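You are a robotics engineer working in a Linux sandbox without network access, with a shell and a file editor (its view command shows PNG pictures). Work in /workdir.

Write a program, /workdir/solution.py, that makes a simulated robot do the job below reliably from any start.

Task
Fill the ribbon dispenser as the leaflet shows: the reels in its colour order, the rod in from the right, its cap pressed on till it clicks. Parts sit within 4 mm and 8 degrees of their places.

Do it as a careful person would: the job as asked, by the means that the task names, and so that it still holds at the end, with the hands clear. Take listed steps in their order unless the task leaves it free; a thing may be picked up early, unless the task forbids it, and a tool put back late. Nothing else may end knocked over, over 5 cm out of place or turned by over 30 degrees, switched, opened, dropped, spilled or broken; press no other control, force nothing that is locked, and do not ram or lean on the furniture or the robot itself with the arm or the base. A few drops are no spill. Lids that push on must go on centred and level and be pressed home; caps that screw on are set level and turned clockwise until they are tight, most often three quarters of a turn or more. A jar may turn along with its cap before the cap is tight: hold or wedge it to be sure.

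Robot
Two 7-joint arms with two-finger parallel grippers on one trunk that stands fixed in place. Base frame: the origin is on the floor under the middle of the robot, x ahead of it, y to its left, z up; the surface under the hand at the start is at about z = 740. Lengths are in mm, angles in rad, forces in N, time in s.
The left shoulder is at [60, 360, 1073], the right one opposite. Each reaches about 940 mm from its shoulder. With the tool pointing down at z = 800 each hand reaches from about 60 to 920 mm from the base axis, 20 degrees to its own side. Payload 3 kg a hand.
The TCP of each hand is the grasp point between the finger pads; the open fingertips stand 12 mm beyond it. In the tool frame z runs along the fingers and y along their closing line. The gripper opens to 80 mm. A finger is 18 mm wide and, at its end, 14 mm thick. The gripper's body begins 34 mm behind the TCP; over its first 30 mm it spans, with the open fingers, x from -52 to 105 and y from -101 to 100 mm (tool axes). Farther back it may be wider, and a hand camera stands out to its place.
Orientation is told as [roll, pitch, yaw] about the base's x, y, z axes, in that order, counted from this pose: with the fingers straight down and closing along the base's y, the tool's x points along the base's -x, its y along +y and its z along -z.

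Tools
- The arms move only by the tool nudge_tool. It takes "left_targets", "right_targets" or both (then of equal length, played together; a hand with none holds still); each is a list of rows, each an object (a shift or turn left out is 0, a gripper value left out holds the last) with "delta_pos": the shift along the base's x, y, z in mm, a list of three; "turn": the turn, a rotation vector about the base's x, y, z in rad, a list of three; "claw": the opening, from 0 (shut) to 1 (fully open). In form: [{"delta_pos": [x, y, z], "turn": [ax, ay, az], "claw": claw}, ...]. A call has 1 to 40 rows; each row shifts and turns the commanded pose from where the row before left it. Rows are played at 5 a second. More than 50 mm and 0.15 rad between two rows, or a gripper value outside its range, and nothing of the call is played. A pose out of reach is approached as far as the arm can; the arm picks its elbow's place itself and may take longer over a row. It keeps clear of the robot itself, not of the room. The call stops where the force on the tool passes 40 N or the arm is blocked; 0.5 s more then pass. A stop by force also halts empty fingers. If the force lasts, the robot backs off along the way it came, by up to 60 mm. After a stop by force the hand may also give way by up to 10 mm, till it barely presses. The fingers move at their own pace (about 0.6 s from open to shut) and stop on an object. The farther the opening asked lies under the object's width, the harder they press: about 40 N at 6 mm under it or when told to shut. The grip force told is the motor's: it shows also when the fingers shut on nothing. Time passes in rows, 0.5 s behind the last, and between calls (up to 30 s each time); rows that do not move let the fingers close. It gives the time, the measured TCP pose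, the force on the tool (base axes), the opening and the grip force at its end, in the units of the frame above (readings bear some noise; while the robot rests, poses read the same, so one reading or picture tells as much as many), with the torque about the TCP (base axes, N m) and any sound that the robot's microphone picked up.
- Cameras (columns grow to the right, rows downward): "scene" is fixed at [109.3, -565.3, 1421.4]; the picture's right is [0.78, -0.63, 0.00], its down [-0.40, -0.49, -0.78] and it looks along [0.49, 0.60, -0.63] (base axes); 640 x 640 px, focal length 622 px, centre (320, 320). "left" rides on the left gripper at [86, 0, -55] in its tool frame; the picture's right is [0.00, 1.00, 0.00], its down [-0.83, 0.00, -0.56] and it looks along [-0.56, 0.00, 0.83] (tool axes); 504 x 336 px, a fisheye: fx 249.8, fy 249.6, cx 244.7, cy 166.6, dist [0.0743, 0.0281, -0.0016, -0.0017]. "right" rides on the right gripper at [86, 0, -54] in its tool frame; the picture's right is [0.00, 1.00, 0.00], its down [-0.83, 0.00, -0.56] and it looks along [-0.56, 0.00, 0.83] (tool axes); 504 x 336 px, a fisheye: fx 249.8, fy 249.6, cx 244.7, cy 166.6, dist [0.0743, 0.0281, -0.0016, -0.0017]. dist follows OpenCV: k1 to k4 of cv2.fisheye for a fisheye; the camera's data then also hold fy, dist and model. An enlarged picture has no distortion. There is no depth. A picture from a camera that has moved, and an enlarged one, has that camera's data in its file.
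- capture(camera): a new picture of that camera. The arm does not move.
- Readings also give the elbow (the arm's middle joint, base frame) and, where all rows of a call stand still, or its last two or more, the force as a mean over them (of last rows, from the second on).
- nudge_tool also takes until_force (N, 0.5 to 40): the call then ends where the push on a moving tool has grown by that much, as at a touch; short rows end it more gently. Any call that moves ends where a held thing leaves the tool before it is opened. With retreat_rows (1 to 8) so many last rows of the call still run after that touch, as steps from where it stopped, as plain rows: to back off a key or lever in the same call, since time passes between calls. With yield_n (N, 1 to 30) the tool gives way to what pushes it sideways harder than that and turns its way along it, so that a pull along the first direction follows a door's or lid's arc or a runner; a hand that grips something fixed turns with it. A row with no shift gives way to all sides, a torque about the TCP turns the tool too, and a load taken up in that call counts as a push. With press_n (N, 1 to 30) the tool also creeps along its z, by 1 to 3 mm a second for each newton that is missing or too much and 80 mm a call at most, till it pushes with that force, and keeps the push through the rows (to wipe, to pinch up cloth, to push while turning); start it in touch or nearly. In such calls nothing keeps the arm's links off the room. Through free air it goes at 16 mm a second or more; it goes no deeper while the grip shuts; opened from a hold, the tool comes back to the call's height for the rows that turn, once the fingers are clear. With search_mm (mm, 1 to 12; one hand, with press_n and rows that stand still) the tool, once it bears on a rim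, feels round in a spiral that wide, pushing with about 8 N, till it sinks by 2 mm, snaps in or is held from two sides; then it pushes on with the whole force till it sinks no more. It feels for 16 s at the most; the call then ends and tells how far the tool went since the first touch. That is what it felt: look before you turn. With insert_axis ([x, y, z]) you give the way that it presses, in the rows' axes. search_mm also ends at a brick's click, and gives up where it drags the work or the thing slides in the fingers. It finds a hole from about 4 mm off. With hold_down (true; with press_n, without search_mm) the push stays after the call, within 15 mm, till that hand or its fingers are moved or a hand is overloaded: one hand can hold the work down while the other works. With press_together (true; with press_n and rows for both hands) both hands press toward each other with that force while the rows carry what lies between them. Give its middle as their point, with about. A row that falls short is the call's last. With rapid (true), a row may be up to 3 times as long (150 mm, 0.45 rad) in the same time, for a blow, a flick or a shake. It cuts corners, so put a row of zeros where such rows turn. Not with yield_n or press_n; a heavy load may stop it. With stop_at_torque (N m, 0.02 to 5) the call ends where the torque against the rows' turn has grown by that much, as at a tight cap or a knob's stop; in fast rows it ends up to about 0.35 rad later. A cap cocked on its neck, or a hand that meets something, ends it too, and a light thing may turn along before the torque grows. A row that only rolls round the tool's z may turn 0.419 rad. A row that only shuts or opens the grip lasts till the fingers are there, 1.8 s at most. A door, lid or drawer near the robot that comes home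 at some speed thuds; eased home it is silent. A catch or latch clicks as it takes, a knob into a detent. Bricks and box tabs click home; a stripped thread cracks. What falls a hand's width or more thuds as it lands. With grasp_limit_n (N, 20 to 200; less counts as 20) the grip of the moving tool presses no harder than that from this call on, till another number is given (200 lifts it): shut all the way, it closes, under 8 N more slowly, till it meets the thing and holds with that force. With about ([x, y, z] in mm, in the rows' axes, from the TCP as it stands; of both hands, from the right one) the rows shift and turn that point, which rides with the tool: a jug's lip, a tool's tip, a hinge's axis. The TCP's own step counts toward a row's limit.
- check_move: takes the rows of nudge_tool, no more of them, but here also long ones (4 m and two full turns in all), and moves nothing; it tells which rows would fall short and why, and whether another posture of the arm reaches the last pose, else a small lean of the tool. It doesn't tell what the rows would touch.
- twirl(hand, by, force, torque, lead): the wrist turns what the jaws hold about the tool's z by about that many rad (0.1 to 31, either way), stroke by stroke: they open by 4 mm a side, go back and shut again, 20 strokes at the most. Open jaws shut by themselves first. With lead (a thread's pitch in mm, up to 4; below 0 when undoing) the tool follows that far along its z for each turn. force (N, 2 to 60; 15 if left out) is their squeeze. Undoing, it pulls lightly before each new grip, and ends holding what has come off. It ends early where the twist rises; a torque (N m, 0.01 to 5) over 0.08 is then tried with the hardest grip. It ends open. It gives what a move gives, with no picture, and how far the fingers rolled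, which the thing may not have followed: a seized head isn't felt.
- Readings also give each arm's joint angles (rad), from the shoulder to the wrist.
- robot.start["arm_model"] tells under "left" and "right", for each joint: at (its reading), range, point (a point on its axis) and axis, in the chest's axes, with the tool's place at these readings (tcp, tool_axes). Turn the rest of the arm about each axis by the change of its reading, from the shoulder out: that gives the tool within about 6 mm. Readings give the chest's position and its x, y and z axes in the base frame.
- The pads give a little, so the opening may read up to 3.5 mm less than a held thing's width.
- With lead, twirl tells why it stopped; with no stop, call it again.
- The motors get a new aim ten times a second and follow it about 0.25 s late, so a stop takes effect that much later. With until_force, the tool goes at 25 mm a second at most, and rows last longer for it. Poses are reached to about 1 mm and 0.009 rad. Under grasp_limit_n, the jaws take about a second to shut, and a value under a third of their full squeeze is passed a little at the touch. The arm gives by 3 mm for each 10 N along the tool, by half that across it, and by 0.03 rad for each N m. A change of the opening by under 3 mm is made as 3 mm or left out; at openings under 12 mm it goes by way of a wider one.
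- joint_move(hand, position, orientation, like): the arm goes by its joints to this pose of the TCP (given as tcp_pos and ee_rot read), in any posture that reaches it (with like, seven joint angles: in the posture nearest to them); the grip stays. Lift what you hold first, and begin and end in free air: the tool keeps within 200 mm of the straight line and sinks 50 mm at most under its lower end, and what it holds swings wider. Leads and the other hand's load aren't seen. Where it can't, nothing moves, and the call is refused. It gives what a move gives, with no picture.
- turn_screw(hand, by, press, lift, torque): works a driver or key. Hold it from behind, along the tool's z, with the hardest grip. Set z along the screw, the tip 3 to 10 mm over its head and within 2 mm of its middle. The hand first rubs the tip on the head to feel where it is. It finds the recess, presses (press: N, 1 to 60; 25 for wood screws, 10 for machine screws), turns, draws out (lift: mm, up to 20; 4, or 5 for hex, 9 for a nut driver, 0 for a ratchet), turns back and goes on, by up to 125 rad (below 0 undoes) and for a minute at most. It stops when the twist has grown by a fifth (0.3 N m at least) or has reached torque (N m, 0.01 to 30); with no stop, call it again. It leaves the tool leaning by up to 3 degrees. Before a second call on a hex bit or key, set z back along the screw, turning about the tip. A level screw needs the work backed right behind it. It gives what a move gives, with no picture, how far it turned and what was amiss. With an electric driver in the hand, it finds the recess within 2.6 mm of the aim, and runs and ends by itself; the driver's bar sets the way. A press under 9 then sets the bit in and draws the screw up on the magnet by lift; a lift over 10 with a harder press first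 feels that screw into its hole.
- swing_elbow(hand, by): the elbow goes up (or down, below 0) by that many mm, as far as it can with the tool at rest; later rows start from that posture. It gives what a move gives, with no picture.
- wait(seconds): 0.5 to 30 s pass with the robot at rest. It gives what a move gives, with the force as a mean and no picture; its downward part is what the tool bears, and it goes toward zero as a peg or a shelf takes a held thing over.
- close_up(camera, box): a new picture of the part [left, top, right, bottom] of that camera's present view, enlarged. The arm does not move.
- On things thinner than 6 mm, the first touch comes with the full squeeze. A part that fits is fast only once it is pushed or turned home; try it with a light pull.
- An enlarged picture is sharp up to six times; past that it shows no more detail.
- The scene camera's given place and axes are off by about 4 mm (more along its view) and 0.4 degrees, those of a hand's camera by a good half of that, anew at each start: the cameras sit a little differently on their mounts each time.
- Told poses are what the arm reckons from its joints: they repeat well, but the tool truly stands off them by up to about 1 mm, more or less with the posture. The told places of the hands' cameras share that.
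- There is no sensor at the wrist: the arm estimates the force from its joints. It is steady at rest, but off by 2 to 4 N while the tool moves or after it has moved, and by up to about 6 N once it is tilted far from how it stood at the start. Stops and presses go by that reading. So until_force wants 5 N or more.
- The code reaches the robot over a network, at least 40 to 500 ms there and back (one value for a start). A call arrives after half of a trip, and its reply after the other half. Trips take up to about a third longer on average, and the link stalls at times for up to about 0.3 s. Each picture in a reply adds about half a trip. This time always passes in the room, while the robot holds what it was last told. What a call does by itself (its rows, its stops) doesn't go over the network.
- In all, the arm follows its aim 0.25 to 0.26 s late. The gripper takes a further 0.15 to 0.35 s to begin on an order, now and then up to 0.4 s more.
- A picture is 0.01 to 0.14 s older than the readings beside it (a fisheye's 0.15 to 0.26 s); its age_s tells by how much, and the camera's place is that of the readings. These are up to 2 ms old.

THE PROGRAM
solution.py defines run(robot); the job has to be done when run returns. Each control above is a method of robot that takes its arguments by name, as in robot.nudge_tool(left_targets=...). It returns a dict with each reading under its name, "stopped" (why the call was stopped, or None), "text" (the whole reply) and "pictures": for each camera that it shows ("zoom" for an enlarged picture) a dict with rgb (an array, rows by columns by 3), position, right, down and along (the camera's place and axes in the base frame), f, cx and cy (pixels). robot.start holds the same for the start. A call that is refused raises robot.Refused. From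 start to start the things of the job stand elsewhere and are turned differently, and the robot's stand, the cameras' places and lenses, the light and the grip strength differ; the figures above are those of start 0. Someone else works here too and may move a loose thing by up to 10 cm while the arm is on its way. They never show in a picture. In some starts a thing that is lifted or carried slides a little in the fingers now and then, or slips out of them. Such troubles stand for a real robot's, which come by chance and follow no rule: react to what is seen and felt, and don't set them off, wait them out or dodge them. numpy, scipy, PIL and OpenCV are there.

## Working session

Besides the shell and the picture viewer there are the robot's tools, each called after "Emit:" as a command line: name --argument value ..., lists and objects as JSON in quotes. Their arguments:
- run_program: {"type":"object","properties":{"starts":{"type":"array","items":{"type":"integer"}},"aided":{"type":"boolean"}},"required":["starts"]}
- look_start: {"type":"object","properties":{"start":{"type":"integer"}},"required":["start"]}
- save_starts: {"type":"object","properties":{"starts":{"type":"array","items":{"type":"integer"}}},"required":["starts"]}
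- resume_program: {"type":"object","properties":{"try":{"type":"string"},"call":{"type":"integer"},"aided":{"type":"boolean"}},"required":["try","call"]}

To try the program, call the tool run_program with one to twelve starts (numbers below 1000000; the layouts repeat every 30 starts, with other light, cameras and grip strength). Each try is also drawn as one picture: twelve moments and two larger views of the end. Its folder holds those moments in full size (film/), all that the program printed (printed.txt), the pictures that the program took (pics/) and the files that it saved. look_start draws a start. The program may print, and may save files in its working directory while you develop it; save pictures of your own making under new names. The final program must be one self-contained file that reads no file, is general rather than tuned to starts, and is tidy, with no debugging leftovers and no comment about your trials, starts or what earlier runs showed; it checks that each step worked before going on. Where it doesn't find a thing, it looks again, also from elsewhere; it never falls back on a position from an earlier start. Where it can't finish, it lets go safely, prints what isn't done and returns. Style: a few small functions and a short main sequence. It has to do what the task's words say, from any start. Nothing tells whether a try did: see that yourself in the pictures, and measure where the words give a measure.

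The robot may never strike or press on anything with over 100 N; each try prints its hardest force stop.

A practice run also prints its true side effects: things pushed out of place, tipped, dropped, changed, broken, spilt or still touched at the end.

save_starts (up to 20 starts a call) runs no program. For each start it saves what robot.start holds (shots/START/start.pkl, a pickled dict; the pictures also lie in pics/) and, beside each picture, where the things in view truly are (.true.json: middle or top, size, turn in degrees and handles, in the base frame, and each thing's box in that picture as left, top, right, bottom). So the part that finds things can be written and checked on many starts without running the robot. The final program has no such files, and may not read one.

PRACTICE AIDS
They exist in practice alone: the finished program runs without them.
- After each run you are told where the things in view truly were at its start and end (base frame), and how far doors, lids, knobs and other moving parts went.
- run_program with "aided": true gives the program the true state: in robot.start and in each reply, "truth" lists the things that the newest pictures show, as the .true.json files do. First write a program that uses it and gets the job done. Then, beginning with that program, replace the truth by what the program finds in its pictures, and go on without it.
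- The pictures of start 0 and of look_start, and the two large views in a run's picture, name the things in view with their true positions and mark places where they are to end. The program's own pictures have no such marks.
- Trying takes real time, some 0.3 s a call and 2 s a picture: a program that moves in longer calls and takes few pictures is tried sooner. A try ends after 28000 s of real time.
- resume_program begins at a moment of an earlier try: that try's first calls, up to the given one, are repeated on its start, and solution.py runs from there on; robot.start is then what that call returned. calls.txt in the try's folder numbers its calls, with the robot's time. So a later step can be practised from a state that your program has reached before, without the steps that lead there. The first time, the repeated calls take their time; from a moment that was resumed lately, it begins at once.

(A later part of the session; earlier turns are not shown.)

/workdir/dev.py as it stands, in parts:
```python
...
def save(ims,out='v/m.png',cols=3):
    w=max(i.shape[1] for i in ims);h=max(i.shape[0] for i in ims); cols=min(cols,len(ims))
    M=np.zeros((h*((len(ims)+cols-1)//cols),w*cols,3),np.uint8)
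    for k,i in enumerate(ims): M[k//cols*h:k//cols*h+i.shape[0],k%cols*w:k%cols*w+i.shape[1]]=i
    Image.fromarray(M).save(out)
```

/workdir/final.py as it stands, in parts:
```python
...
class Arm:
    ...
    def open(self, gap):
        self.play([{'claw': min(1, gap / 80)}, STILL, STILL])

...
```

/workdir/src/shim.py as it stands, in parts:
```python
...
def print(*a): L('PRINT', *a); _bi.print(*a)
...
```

Emit:
run_program --starts '[200,201,202,203,204,205,206,207,208,209,210,211]' --aided false

```text
start 200: the program ran to its end; ended at 1030 s after 624 calls; force stops 0; side effects: none; picture: runs/034_start200/film.png
truly, at the start (base frame, mm): divider middle [535.0, 205.0, 771.0], turned -90.0 degrees; divider middle [535.0, 163.0, 771.0], turned -90.0 degrees; divider middle [535.0, 121.0, 771.0], turned -90.0 degrees; divider middle [535.0, 79.0, 771.0], turned -90.0 degrees; ribbon reel middle [735.0, -345.0, 758.0], turned -90.0 degrees; ribbon reel middle [752.0, 93.0, 758.0], turned 127.0 degrees; ribbon reel middle [615.0, 204.0, 758.0], turned 6.0 degrees; ribbon reel middle [731.0, -222.0, 758.0], turned 84.0 degrees; ribbon reel middle [776.0, 211.0, 757.0], turned 93.0 degrees; wooden rod middle [535.0, -273.0, 764.0], turned -85.0 degrees; end cap middle [499.0, -96.0, 757.0], turned -25.0 degrees; ribbon dispenser middle [660.0, -75.0, 775.0], turned -90.0 degrees; ribbon dispenser board middle [620.0, -75.0, 752.0], turned -90.0 degrees; ribbon dispenser leaflet middle [937.0, -126.0, 873.0], turned -97.0 degrees
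truly, at the end (base frame, mm): divider middle [674.0, -108.0, 777.0], turned -85.0 degrees; divider middle [672.0, -81.0, 777.0], turned -85.0 degrees; divider middle [669.0, -53.0, 777.0], turned -85.0 degrees; divider middle [667.0, -26.0, 777.0], turned -85.0 degrees; ribbon reel middle [665.0, -11.0, 782.0], turned -173.0 degrees; ribbon reel middle [667.0, -40.0, 782.0], turned -175.0 degrees; ribbon reel middle [671.0, -67.0, 782.0], turned 5.0 degrees; ribbon reel middle [671.0, -94.0, 782.0], turned 4.0 degrees; ribbon reel middle [673.0, -122.0, 782.0], turned -175.0 degrees; wooden rod middle [670.0, -70.0, 781.0], turned 15.0 degrees; end cap middle [662.0, 17.0, 781.0], turned 5.0 degrees
Mishap: the yellow reel slipped from the fingers
Mishap: the green reel has moved
The dispenser is filled: red, yellow, green, blue, pink

start 201: the program ran to its end; ended at 1047 s after 604 calls; force stops 0; side effects: none; picture: runs/034_start201/film.png
truly, at the start (base frame, mm): divider middle [485.0, 205.0, 771.0], turned -90.0 degrees; divider middle [485.0, 163.0, 771.0], turned -90.0 degrees; divider middle [485.0, 121.0, 771.0], turned -90.0 degrees; divider middle [485.0, 79.0, 771.0], turned -90.0 degrees; ribbon reel middle [741.0, -342.0, 755.0], turned 160.0 degrees; ribbon reel middle [688.0, 69.0, 758.0], turned 78.0 degrees; ribbon reel middle [596.0, 284.0, 756.0], turned -92.0 degrees; ribbon reel middle [639.0, -262.0, 758.0], turned -117.0 degrees; ribbon reel middle [675.0, 195.0, 758.0], turned -90.0 degrees; wooden rod middle [485.0, -273.0, 764.0], turned -86.0 degrees; end cap middle [448.0, -36.0, 757.0], turned -90.0 degrees; ribbon dispenser middle [610.0, -75.0, 775.0], turned -90.0 degrees; ribbon dispenser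 board middle [570.0, -75.0, 752.0], turned -90.0 degrees; ribbon dispenser leaflet middle [866.0, -61.0, 873.0], turned -94.0 degrees
truly, at the end (base frame, mm): divider middle [612.0, -116.0, 777.0], turned -89.0 degrees; divider middle [612.0, -88.0, 777.0], turned -89.0 degrees; divider middle [611.0, -61.0, 777.0], turned -89.0 degrees; divider middle [610.0, -33.0, 777.0], turned -89.0 degrees; ribbon reel middle [610.0, -19.0, 782.0], turned 1.0 degrees; ribbon reel middle [611.0, -47.0, 782.0], turned -179.0 degrees; ribbon reel middle [612.0, -74.0, 782.0], turned -179.0 degrees; ribbon reel middle [613.0, -101.0, 782.0], turned -179.0 degrees; ribbon reel middle [611.0, -129.0, 782.0], turned 1.0 degrees; wooden rod middle [611.0, -78.0, 781.0], turned 66.0 degrees; end cap middle [610.0, 10.0, 781.0], turned 1.0 degrees
Mishap: the blue reel has moved
The dispenser is filled: red, yellow, green, blue, pink

start 202: the program ran to its end; ended at 906 s after 559 calls; force stops 0; side effects: none; picture: runs/034_start202/film.png
truly, at the start (base frame, mm): divider middle [585.0, 305.0, 771.0], turned -90.0 degrees; divider middle [585.0, 263.0, 771.0], turned -90.0 degrees; divider middle [585.0, 221.0, 771.0], turned -90.0 degrees; divider middle [585.0, 179.0, 771.0], turned -90.0 degrees; ribbon reel middle [753.0, -243.0, 758.0], turned 24.0 degrees; ribbon reel middle [751.0, 189.0, 758.0], turned 167.0 degrees; ribbon reel middle [630.0, 371.0, 758.0], turned 20.0 degrees; ribbon reel middle [770.0, -153.0, 758.0], turned -57.0 degrees; ribbon reel middle [775.0, 295.0, 758.0], turned -90.0 degrees; wooden rod middle [585.0, -173.0, 764.0], turned -87.0 degrees; end cap middle [522.0, 38.0, 757.0], turned 129.0 degrees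; ribbon dispenser middle [710.0, 25.0, 775.0], turned -90.0 degrees; ribbon dispenser board middle [670.0, 25.0, 752.0], turned -90.0 degrees
truly, at the end (base frame, mm): divider middle [713.0, -17.0, 777.0], turned -89.0 degrees; divider middle [713.0, 10.0, 777.0], turned -89.0 degrees; divider middle [712.0, 37.0, 777.0], turned -89.0 degrees; divider middle [711.0, 65.0, 777.0], turned -89.0 degrees; ribbon reel middle [711.0, 79.0, 782.0], turned 1.0 degrees; ribbon reel middle [712.0, 50.0, 782.0], turned 1.0 degrees; ribbon reel middle [711.0, 24.0, 782.0], turned -179.0 degrees; ribbon reel middle [712.0, -3.0, 782.0], turned -180.0 degrees; ribbon reel middle [711.0, -30.0, 782.0], turned 1.0 degrees; wooden rod middle [713.0, 21.0, 781.0], turned 1.0 degrees; end cap middle [711.0, 108.0, 781.0], turned -179.0 degrees
The dispenser is filled: red, yellow, green, blue, pink

start 203: the program ran to its end; ended at 877 s after 544 calls; force stops 0; side effects: none; picture: runs/034_start203/film.png
truly, at the start (base frame, mm): divider middle [435.0, 255.0, 771.0], turned -90.0 degrees; divider middle [435.0, 213.0, 771.0], turned -90.0 degrees; divider middle [435.0, 171.0, 771.0], turned -90.0 degrees; divider middle [435.0, 129.0, 771.0], turned -90.0 degrees; ribbon reel middle [635.0, -295.0, 758.0], turned -90.0 degrees; ribbon reel middle [650.0, 119.0, 758.0], turned -30.0 degrees; ribbon reel middle [535.0, 279.0, 758.0], turned 170.0 degrees; ribbon reel middle [608.0, -168.0, 758.0], turned 145.0 degrees; ribbon reel middle [658.0, 304.0, 758.0], turned 36.0 degrees; wooden rod middle [435.0, -223.0, 764.0], turned -86.0 degrees; end cap middle [408.0, -30.0, 757.0], turned 150.0 degrees; ribbon dispenser middle [560.0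, -25.0, 775.0], turned -90.0 degrees; ribbon dispenser board middle [520.0, -25.0, 752.0], turned -90.0 degrees; ribbon dispenser leaflet middle [830.0, -57.0, 873.0], turned -94.0 degrees
truly, at the end (base frame, mm): divider middle [562.0, -65.0, 777.0], turned -90.0 degrees; divider middle [561.0, -38.0, 777.0], turned -90.0 degrees; divider middle [561.0, -10.0, 777.0], turned -90.0 degrees; divider middle [561.0, 17.0, 777.0], turned -90.0 degrees; ribbon reel middle [560.0, 30.0, 782.0], turned 180.0 degrees; ribbon reel middle [560.0, 4.0, 782.0], turned 0.0 degrees; ribbon reel middle [562.0, -25.0, 782.0], turned -180.0 degrees; ribbon reel middle [561.0, -51.0, 782.0], turned 0.0 degrees; ribbon reel middle [561.0, -79.0, 782.0], turned 180.0 degrees; wooden rod middle [561.0, -27.0, 781.0], turned 12.0 degrees; end cap middle [561.0, 61.0, 781.0], turned -180.0 degrees
The dispenser is filled: red, yellow, green, blue, pink

start 204: the program ran to its end; ended at 944 s after 560 calls; force stops 0; side effects: none; picture: runs/034_start204/film.png
truly, at the start (base frame, mm): divider middle [485.0, 205.0, 771.0], turned -90.0 degrees; divider middle [485.0, 163.0, 771.0], turned -90.0 degrees; divider middle [485.0, 121.0, 771.0], turned -90.0 degrees; divider middle [485.0, 79.0, 771.0], turned -90.0 degrees; ribbon reel middle [657.0, -340.0, 758.0], turned 180.0 degrees; ribbon reel middle [686.0, 71.0, 758.0], turned 75.0 degrees; ribbon reel middle [589.0, 227.0, 758.0], turned 67.0 degrees; ribbon reel middle [664.0, -216.0, 758.0], turned 160.0 degrees; ribbon reel middle [713.0, 241.0, 758.0], turned 87.0 degrees; wooden rod middle [485.0, -273.0, 764.0], turned -86.0 degrees; end cap middle [455.0, 36.0, 757.0], turned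 116.0 degrees; ribbon dispenser middle [610.0, -75.0, 775.0], turned -90.0 degrees; ribbon dispenser leaflet middle [863.0, -156.0, 873.0], turned -91.0 degrees; ribbon dispenser board middle [570.0, -75.0, 752.0], turned -90.0 degrees
truly, at the end (base frame, mm): divider middle [610.0, -114.0, 777.0], turned -90.0 degrees; divider middle [610.0, -86.0, 777.0], turned -90.0 degrees; divider middle [610.0, -59.0, 777.0], turned -90.0 degrees; divider middle [610.0, -31.0, 777.0], turned -90.0 degrees; ribbon reel middle [610.0, -17.0, 782.0], turned 0.0 degrees; ribbon reel middle [610.0, -45.0, 782.0], turned 178.0 degrees; ribbon reel middle [610.0, -72.0, 782.0], turned 180.0 degrees; ribbon reel middle [609.0, -100.0, 782.0], turned 0.0 degrees; ribbon reel middle [610.0, -126.0, 782.0], turned 180.0 degrees; wooden rod middle [610.0, -76.0, 781.0], turned 0.0 degrees; end cap middle [610.0, 12.0, 781.0], turned 180.0 degrees
The dispenser is filled: red, yellow, green, blue, pink

start 205: the program ran to its end; ended at 1201 s after 662 calls; force stops 0; side effects: none; picture: runs/034_start205/film.png
truly, at the start (base frame, mm): divider middle [585.0, 305.0, 771.0], turned -90.0 degrees; divider middle [585.0, 263.0, 771.0], turned -90.0 degrees; divider middle [585.0, 221.0, 771.0], turned -90.0 degrees; divider middle [585.0, 179.0, 771.0], turned -90.0 degrees; ribbon reel middle [815.0, -240.0, 758.0], turned 3.0 degrees; ribbon reel middle [775.0, 195.0, 758.0], turned -90.0 degrees; ribbon reel middle [700.0, 329.0, 758.0], turned -91.0 degrees; ribbon reel middle [810.0, -62.0, 758.0], turned -83.0 degrees; ribbon reel middle [822.0, 380.0, 756.0], turned -168.0 degrees; wooden rod middle [585.0, -173.0, 764.0], turned -85.0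 degrees; end cap middle [543.0, 67.0, 757.0], turned 33.0 degrees; ribbon dispenser board middle [670.0, 25.0, 752.0], turned -90.0 degrees; ribbon dispenser middle [710.0, 25.0, 775.0], turned -90.0 degrees
truly, at the end (base frame, mm): divider middle [711.0, -16.0, 777.0], turned -89.0 degrees; divider middle [711.0, 12.0, 777.0], turned -89.0 degrees; divider middle [711.0, 40.0, 777.0], turned -90.0 degrees; divider middle [710.0, 67.0, 777.0], turned -89.0 degrees; ribbon reel middle [709.0, 81.0, 782.0], turned 0.0 degrees; ribbon reel middle [712.0, 53.0, 782.0], turned -179.0 degrees; ribbon reel middle [709.0, 26.0, 782.0], turned 1.0 degrees; ribbon reel middle [710.0, -2.0, 782.0], turned -180.0 degrees; ribbon reel middle [713.0, -29.0, 782.0], turned -179.0 degrees; wooden rod middle [712.0, 23.0, 781.0], turned 1.0 degrees; end cap middle [711.0, 110.0, 781.0], turned -179.0 degrees
Mishap: the yellow reel slipped from the fingers
Mishap: the green reel slipped from the fingers
The dispenser is filled: red, yellow, green, blue, pink

start 206: the program ran to its end; ended at 928 s after 565 calls; force stops 0; side effects: none; picture: runs/034_start206/film.png
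truly, at the start (base frame, mm): divider middle [585.0, 355.0, 771.0], turned -90.0 degrees; divider middle [585.0, 313.0, 771.0], turned -90.0 degrees; divider middle [585.0, 271.0, 771.0], turned -90.0 degrees; divider middle [585.0, 229.0, 771.0], turned -90.0 degrees; ribbon reel middle [859.0, -178.0, 750.0], turned 7.0 degrees; ribbon reel middle [802.0, 200.0, 758.0], turned -163.0 degrees; ribbon reel middle [667.0, 407.0, 758.0], turned -173.0 degrees; ribbon reel middle [780.0, -57.0, 758.0], turned 101.0 degrees; ribbon reel middle [766.0, 408.0, 758.0], turned 141.0 degrees; wooden rod middle [585.0, -123.0, 764.0], turned -87.0 degrees; end cap middle [593.0, 169.0, 757.0], turned 150.0 degrees; ribbon dispenser board middle [670.0, 75.0, 752.0], turned -90.0 degrees; ribbon dispenser middle [710.0, 75.0, 775.0], turned -90.0 degrees
truly, at the end (base frame, mm): divider middle [706.0, 34.0, 777.0], turned -91.0 degrees; divider middle [708.0, 61.0, 777.0], turned -91.0 degrees; divider middle [708.0, 89.0, 777.0], turned -91.0 degrees; divider middle [708.0, 116.0, 777.0], turned -91.0 degrees; ribbon reel middle [709.0, 130.0, 782.0], turned -1.0 degrees; ribbon reel middle [708.0, 103.0, 782.0], turned -1.0 degrees; ribbon reel middle [708.0, 75.0, 782.0], turned 179.0 degrees; ribbon reel middle [706.0, 48.0, 782.0], turned -1.0 degrees; ribbon reel middle [707.0, 20.0, 782.0], turned -2.0 degrees; wooden rod middle [707.0, 72.0, 781.0], turned 78.0 degrees; end cap middle [709.0, 160.0, 781.0], turned 179.0 degrees
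The dispenser is filled: red, yellow, green, blue, pink

start 207: the program ran to its end; ended at 840 s after 550 calls; force stops 0; side effects: none; picture: runs/034_start207/film.png
truly, at the start (base frame, mm): divider middle [435.0, 355.0, 771.0], turned -90.0 degrees; divider middle [435.0, 313.0, 771.0], turned -90.0 degrees; divider middle [435.0, 271.0, 771.0], turned -90.0 degrees; divider middle [435.0, 229.0, 771.0], turned -90.0 degrees; ribbon reel middle [685.0, -188.0, 755.0], turned 179.0 degrees; ribbon reel middle [630.0, 207.0, 758.0], turned 47.0 degrees; ribbon reel middle [535.0, 335.0, 758.0], turned -90.0 degrees; ribbon reel middle [613.0, -90.0, 758.0], turned -11.0 degrees; ribbon reel middle [622.0, 364.0, 758.0], turned -150.0 degrees; wooden rod middle [435.0, -123.0, 764.0], turned -86.0 degrees; end cap middle [490.0, -32.0, 757.0], turned 53.0 degrees; ribbon dispenser middle [560.0, 75.0, 775.0], turned -90.0 degrees; ribbon dispenser board middle [520.0, 75.0, 752.0], turned -90.0 degrees
truly, at the end (base frame, mm): divider middle [558.0, 33.0, 777.0], turned -91.0 degrees; divider middle [559.0, 60.0, 777.0], turned -91.0 degrees; divider middle [559.0, 88.0, 777.0], turned -91.0 degrees; divider middle [560.0, 116.0, 777.0], turned -91.0 degrees; ribbon reel middle [562.0, 130.0, 782.0], turned 179.0 degrees; ribbon reel middle [560.0, 102.0, 782.0], turned -1.0 degrees; ribbon reel middle [558.0, 74.0, 782.0], turned 179.0 degrees; ribbon reel middle [558.0, 48.0, 782.0], turned 179.0 degrees; ribbon reel middle [558.0, 20.0, 782.0], turned -2.0 degrees; wooden rod middle [560.0, 71.0, 781.0], turned -1.0 degrees; end cap middle [561.0, 159.0, 781.0], turned 179.0 degrees; ribbon dispenser leaflet middle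 [818.0, 201.0, 873.0], turned -97.0 degrees
The dispenser is filled: red, yellow, green, blue, pink

start 208: the program ran to its end; ended at 876 s after 564 calls; force stops 0; side effects: none; picture: runs/034_start208/film.png
truly, at the start (base frame, mm): divider middle [385.0, 155.0, 771.0], turned -90.0 degrees; divider middle [385.0, 113.0, 771.0], turned -90.0 degrees; divider middle [385.0, 71.0, 771.0], turned -90.0 degrees; divider middle [385.0, 29.0, 771.0], turned -90.0 degrees; ribbon reel middle [546.0, -394.0, 758.0], turned 140.0 degrees; ribbon reel middle [556.0, 23.0, 758.0], turned 140.0 degrees; ribbon reel middle [492.0, 200.0, 758.0], turned 136.0 degrees; ribbon reel middle [585.0, -295.0, 758.0], turned -90.0 degrees; ribbon reel middle [616.0, 168.0, 758.0], turned 28.0 degrees; wooden rod middle [385.0, -323.0, 764.0], turned -86.0 degrees; end cap middle [385.0, -35.0, 757.0], turned -76.0 degrees; ribbon dispenser middle [510.0, -125.0, 775.0], turned -90.0 degrees; ribbon dispenser leaflet middle [772.0, -118.0, 873.0], turned -81.0 degrees; ribbon dispenser board middle [470.0, -125.0, 752.0], turned -90.0 degrees
truly, at the end (base frame, mm): divider middle [509.0, -168.0, 777.0], turned -90.0 degrees; divider middle [509.0, -140.0, 777.0], turned -89.0 degrees; divider middle [509.0, -113.0, 777.0], turned -90.0 degrees; divider middle [509.0, -85.0, 777.0], turned -90.0 degrees; ribbon reel middle [510.0, -71.0, 782.0], turned 0.0 degrees; ribbon reel middle [509.0, -98.0, 782.0], turned 0.0 degrees; ribbon reel middle [508.0, -126.0, 782.0], turned 0.0 degrees; ribbon reel middle [508.0, -154.0, 782.0], turned -180.0 degrees; ribbon reel middle [510.0, -181.0, 782.0], turned -180.0 degrees; wooden rod middle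 [509.0, -130.0, 781.0], turned 101.0 degrees; end cap middle [509.0, -42.0, 781.0], turned 0.0 degrees
The dispenser is filled: red, yellow, green, blue, pink

start 209: the program ran to its end; ended at 866 s after 561 calls; force stops 0; side effects: none; picture: runs/034_start209/film.png
truly, at the start (base frame, mm): divider middle [585.0, 305.0, 771.0], turned -90.0 degrees; divider middle [585.0, 263.0, 771.0], turned -90.0 degrees; divider middle [585.0, 221.0, 771.0], turned -90.0 degrees; divider middle [585.0, 179.0, 771.0], turned -90.0 degrees; ribbon reel middle [815.0, -235.0, 758.0], turned 73.0 degrees; ribbon reel middle [754.0, 204.0, 758.0], turned 50.0 degrees; ribbon reel middle [685.0, 285.0, 758.0], turned -90.0 degrees; ribbon reel middle [805.0, -86.0, 758.0], turned 162.0 degrees; ribbon reel middle [735.0, 385.0, 756.0], turned 125.0 degrees; wooden rod middle [585.0, -173.0, 764.0], turned -86.0 degrees; end cap middle [546.0, 8.0, 757.0], turned -108.0 degrees; ribbon dispenser board middle [670.0, 25.0, 752.0], turned -90.0 degrees; ribbon dispenser middle [710.0, 25.0, 775.0], turned -90.0 degrees
truly, at the end (base frame, mm): divider middle [710.0, -15.0, 777.0], turned -90.0 degrees; divider middle [710.0, 12.0, 777.0], turned -90.0 degrees; divider middle [710.0, 40.0, 777.0], turned -90.0 degrees; divider middle [710.0, 68.0, 777.0], turned -90.0 degrees; ribbon reel middle [711.0, 82.0, 782.0], turned 0.0 degrees; ribbon reel middle [710.0, 54.0, 782.0], turned -179.0 degrees; ribbon reel middle [711.0, 26.0, 782.0], turned 0.0 degrees; ribbon reel middle [711.0, -2.0, 782.0], turned 0.0 degrees; ribbon reel middle [709.0, -29.0, 782.0], turned 179.0 degrees; wooden rod middle [710.0, 23.0, 781.0], turned 0.0 degrees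; end cap middle [710.0, 110.0, 781.0], turned 0.0 degrees
The dispenser is filled: red, yellow, green, blue, pink

start 210: the program ran to its end; ended at 1088 s after 560 calls; force stops 0; side effects: none; picture: runs/034_start210/film.png
truly, at the start (base frame, mm): divider middle [535.0, 255.0, 771.0], turned -90.0 degrees; divider middle [535.0, 213.0, 771.0], turned -90.0 degrees; divider middle [535.0, 171.0, 771.0], turned -90.0 degrees; divider middle [535.0, 129.0, 771.0], turned -90.0 degrees; ribbon reel middle [741.0, -283.0, 758.0], turned 152.0 degrees; ribbon reel middle [745.0, 142.0, 758.0], turned 136.0 degrees; ribbon reel middle [635.0, 235.0, 758.0], turned -90.0 degrees; ribbon reel middle [713.0, -182.0, 758.0], turned -3.0 degrees; ribbon reel middle [742.0, 267.0, 758.0], turned -56.0 degrees; wooden rod middle [535.0, -223.0, 764.0], turned -86.0 degrees; end cap middle [615.0, -134.0, 757.0], turned 65.0 degrees; ribbon dispenser middle [660.0, -25.0, 775.0], turned -90.0 degrees; ribbon dispenser board middle [620.0, -25.0, 752.0], turned -90.0 degrees; ribbon dispenser leaflet middle [935.0, 20.0, 873.0], turned -89.0 degrees
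truly, at the end (base frame, mm): divider middle [661.0, -68.0, 777.0], turned -91.0 degrees; divider middle [660.0, -41.0, 777.0], turned -91.0 degrees; divider middle [661.0, -13.0, 777.0], turned -91.0 degrees; divider middle [662.0, 15.0, 777.0], turned -91.0 degrees; ribbon reel middle [660.0, 28.0, 782.0], turned -1.0 degrees; ribbon reel middle [663.0, 1.0, 782.0], turned 179.0 degrees; ribbon reel middle [662.0, -27.0, 782.0], turned -1.0 degrees; ribbon reel middle [660.0, -54.0, 782.0], turned 179.0 degrees; ribbon reel middle [659.0, -82.0, 782.0], turned -2.0 degrees; wooden rod middle [661.0, -30.0, 781.0], turned 179.0 degrees; end cap middle [662.0, 57.0, 781.0], turned 179.0 degrees
The dispenser is filled: red, yellow, green, blue, pink

start 211: the program ran to its end; ended at 879 s after 576 calls; force stops 0; side effects: none; picture: runs/034_start211/film.png
truly, at the start (base frame, mm): divider middle [485.0, 355.0, 771.0], turned -90.0 degrees; divider middle [485.0, 313.0, 771.0], turned -90.0 degrees; divider middle [485.0, 271.0, 771.0], turned -90.0 degrees; divider middle [485.0, 229.0, 771.0], turned -90.0 degrees; ribbon reel middle [646.0, -183.0, 758.0], turned 111.0 degrees; ribbon reel middle [681.0, 266.0, 758.0], turned -109.0 degrees; ribbon reel middle [549.0, 420.0, 758.0], turned 140.0 degrees; ribbon reel middle [642.0, -84.0, 758.0], turned 56.0 degrees; ribbon reel middle [682.0, 358.0, 758.0], turned -151.0 degrees; wooden rod middle [485.0, -123.0, 764.0], turned -87.0 degrees; end cap middle [466.0, 96.0, 757.0], turned -112.0 degrees; ribbon dispenser board middle [570.0, 75.0, 752.0], turned -90.0 degrees; ribbon dispenser middle [610.0, 75.0, 775.0], turned -90.0 degrees
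truly, at the end (base frame, mm): divider middle [613.0, 35.0, 777.0], turned -89.0 degrees; divider middle [612.0, 63.0, 777.0], turned -89.0 degrees; divider middle [612.0, 91.0, 777.0], turned -89.0 degrees; divider middle [611.0, 118.0, 777.0], turned -89.0 degrees; ribbon reel middle [612.0, 132.0, 782.0], turned 1.0 degrees; ribbon reel middle [613.0, 104.0, 782.0], turned 1.0 degrees; ribbon reel middle [613.0, 78.0, 782.0], turned 1.0 degrees; ribbon reel middle [614.0, 50.0, 782.0], turned 1.0 degrees; ribbon reel middle [611.0, 22.0, 782.0], turned 1.0 degrees; wooden rod middle [612.0, 74.0, 781.0], turned 14.0 degrees; end cap middle [610.0, 161.0, 781.0], turned 1.0 degrees
The dispenser is filled: red, yellow, green, blue, pink
```

```bash
cd /workdir && ls runs/034_start200/film runs/034_start200 | head -40; cat runs/034_start200/printed.txt; python3 -c "
from PIL import Image
print(Image.open('runs/034_start200/film.png').size)"
```

```text
runs/034_start200:
calls.txt
film
film.png
pics
printed.txt
solution.py

runs/034_start200/film:
00_0s.png
01_42s.png
02_76s.png
03_121s.png
04_177s.png
05_250s.png
06_311s.png
07_430s.png
08_609s.png
09_757s.png
10_886s.png
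11_1030s.png
Mishap: the yellow reel slipped from the fingers
Mishap: the green reel has moved
The dispenser is filled: red, yellow, green, blue, pink
(1280, 1000)
```

View /workdir/runs/034_start200/film.png

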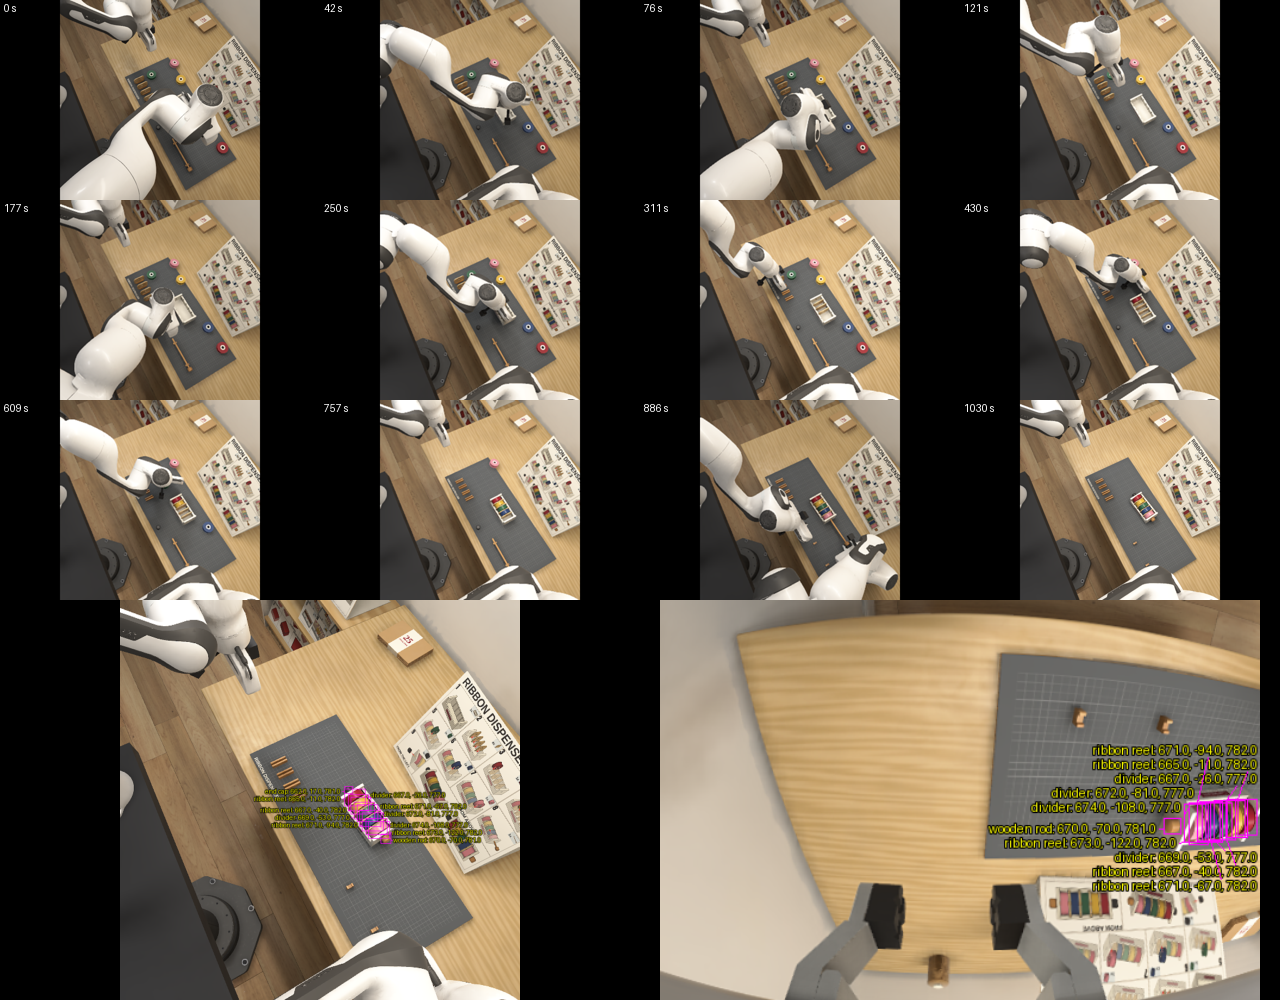

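```bash
cd /workdir && cat > endv.py <<'EOF'
import sys,glob,json,re,numpy as np,cv2
from PIL import Image
ims=[]
for d in sorted(glob.glob(f'runs/{sys.argv[1]}_start*')):
    im=np.array(Image.open(sorted(glob.glob(d+'/film/11_*.png'))[-1]).convert('RGB'))
    hsv=cv2.cvtColor(im,cv2.COLOR_RGB2HSV).astype(int)
    first=np.array(Image.open(sorted(glob.glob(d+'/film/00_*.png'))[-1]).convert('RGB')).astype(int)
    ch=np.abs(first-im).sum(2)>60
    def m(h,w): return cv2.GaussianBlur(np.float32((abs(hsv[...,0]-h)<w)&(hsv[...,1]>70)&ch),(0,0),12)
    s=m(72,20)*m(110,12)*m(24,4)
    y,x=np.unravel_index(s.argmax(),s.shape); r=70
    c=cv2.resize(np.pad(im,((r,r),(r,r),(0,0)))[y:y+2*r,x:x+2*r],(380,380),interpolation=cv2.INTER_CUBIC)
    cv2.putText(c,d.split('start')[1],(5,20),0,.7,(255,0,0),2); ims.append(c)
while len(ims)%4: ims.append(0*ims[0])
Image.fromarray(np.vstack([np.hstack(ims[i:i+4]) for i in range(0,len(ims),4)])).save('v/m.png')
EOF
python3 endv.py 034; tail -12 runs/034_start200/calls.txt
```

```text
613 1008.4 s nudge_tool
614 1009.8 s nudge_tool
615 1011.2 s nudge_tool
616 1012.6 s nudge_tool
617 1014.1 s nudge_tool
618 1015.5 s nudge_tool
619 1017.1 s nudge_tool
620 1018.6 s nudge_tool
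621 1020.8 s nudge_tool
622 1024.7 s joint_move
623 1026.9 s nudge_tool
624 1029.6 s joint_move
```

View /workdir/v/m.png

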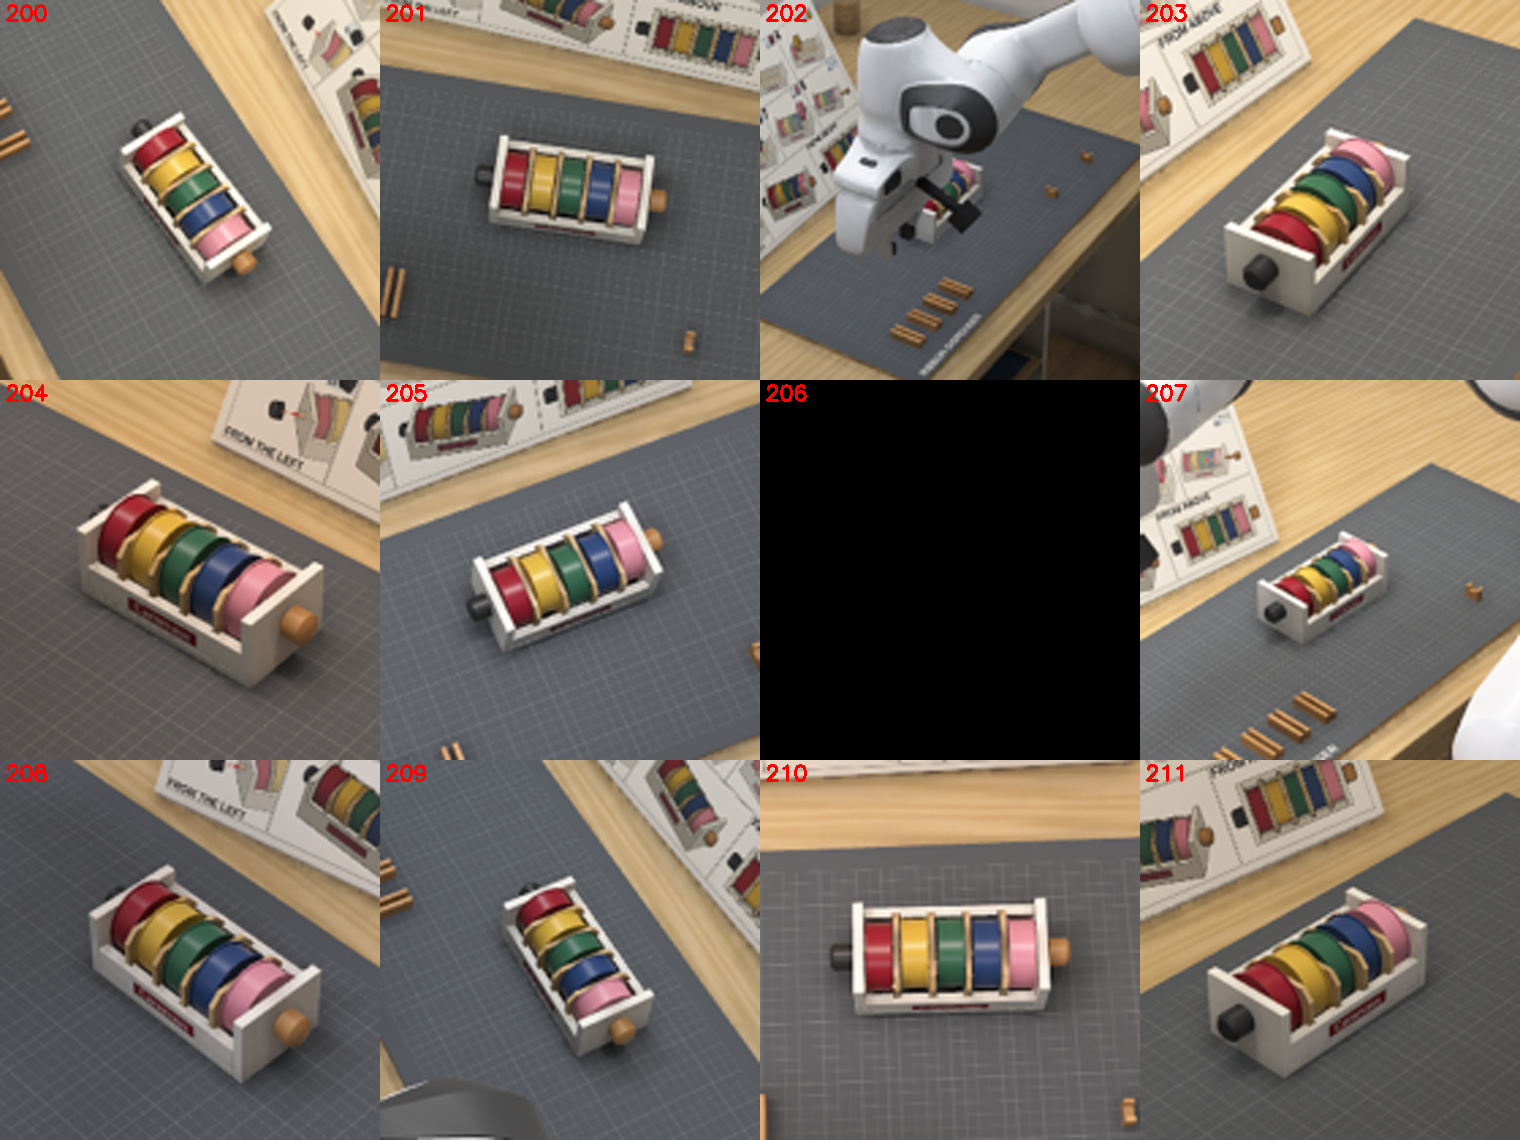

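```bash
cd /workdir && python3 - <<'EOF'
import glob,numpy as np,cv2
from PIL import Image
rows=[]
for s in (202,206):
    d=f'runs/034_start{s}'
    f=np.array(Image.open(d+'/film.png').convert('RGB'))[600:]
    P=sorted((p for p in glob.glob(d+'/pics/*.png')),key=lambda p:int(p.split('/')[-1].split('_')[0]))[-2:]
    z=[cv2.resize(np.array(Image.open(p).convert('RGB')),(400,400)) for p in P]
    rows.append(np.hstack([f[:,120:520],f[:,660:1260]]+z))
Image.fromarray(np.vstack(rows)).save('v/m.png')
EOF
```

```text
(no output)
```

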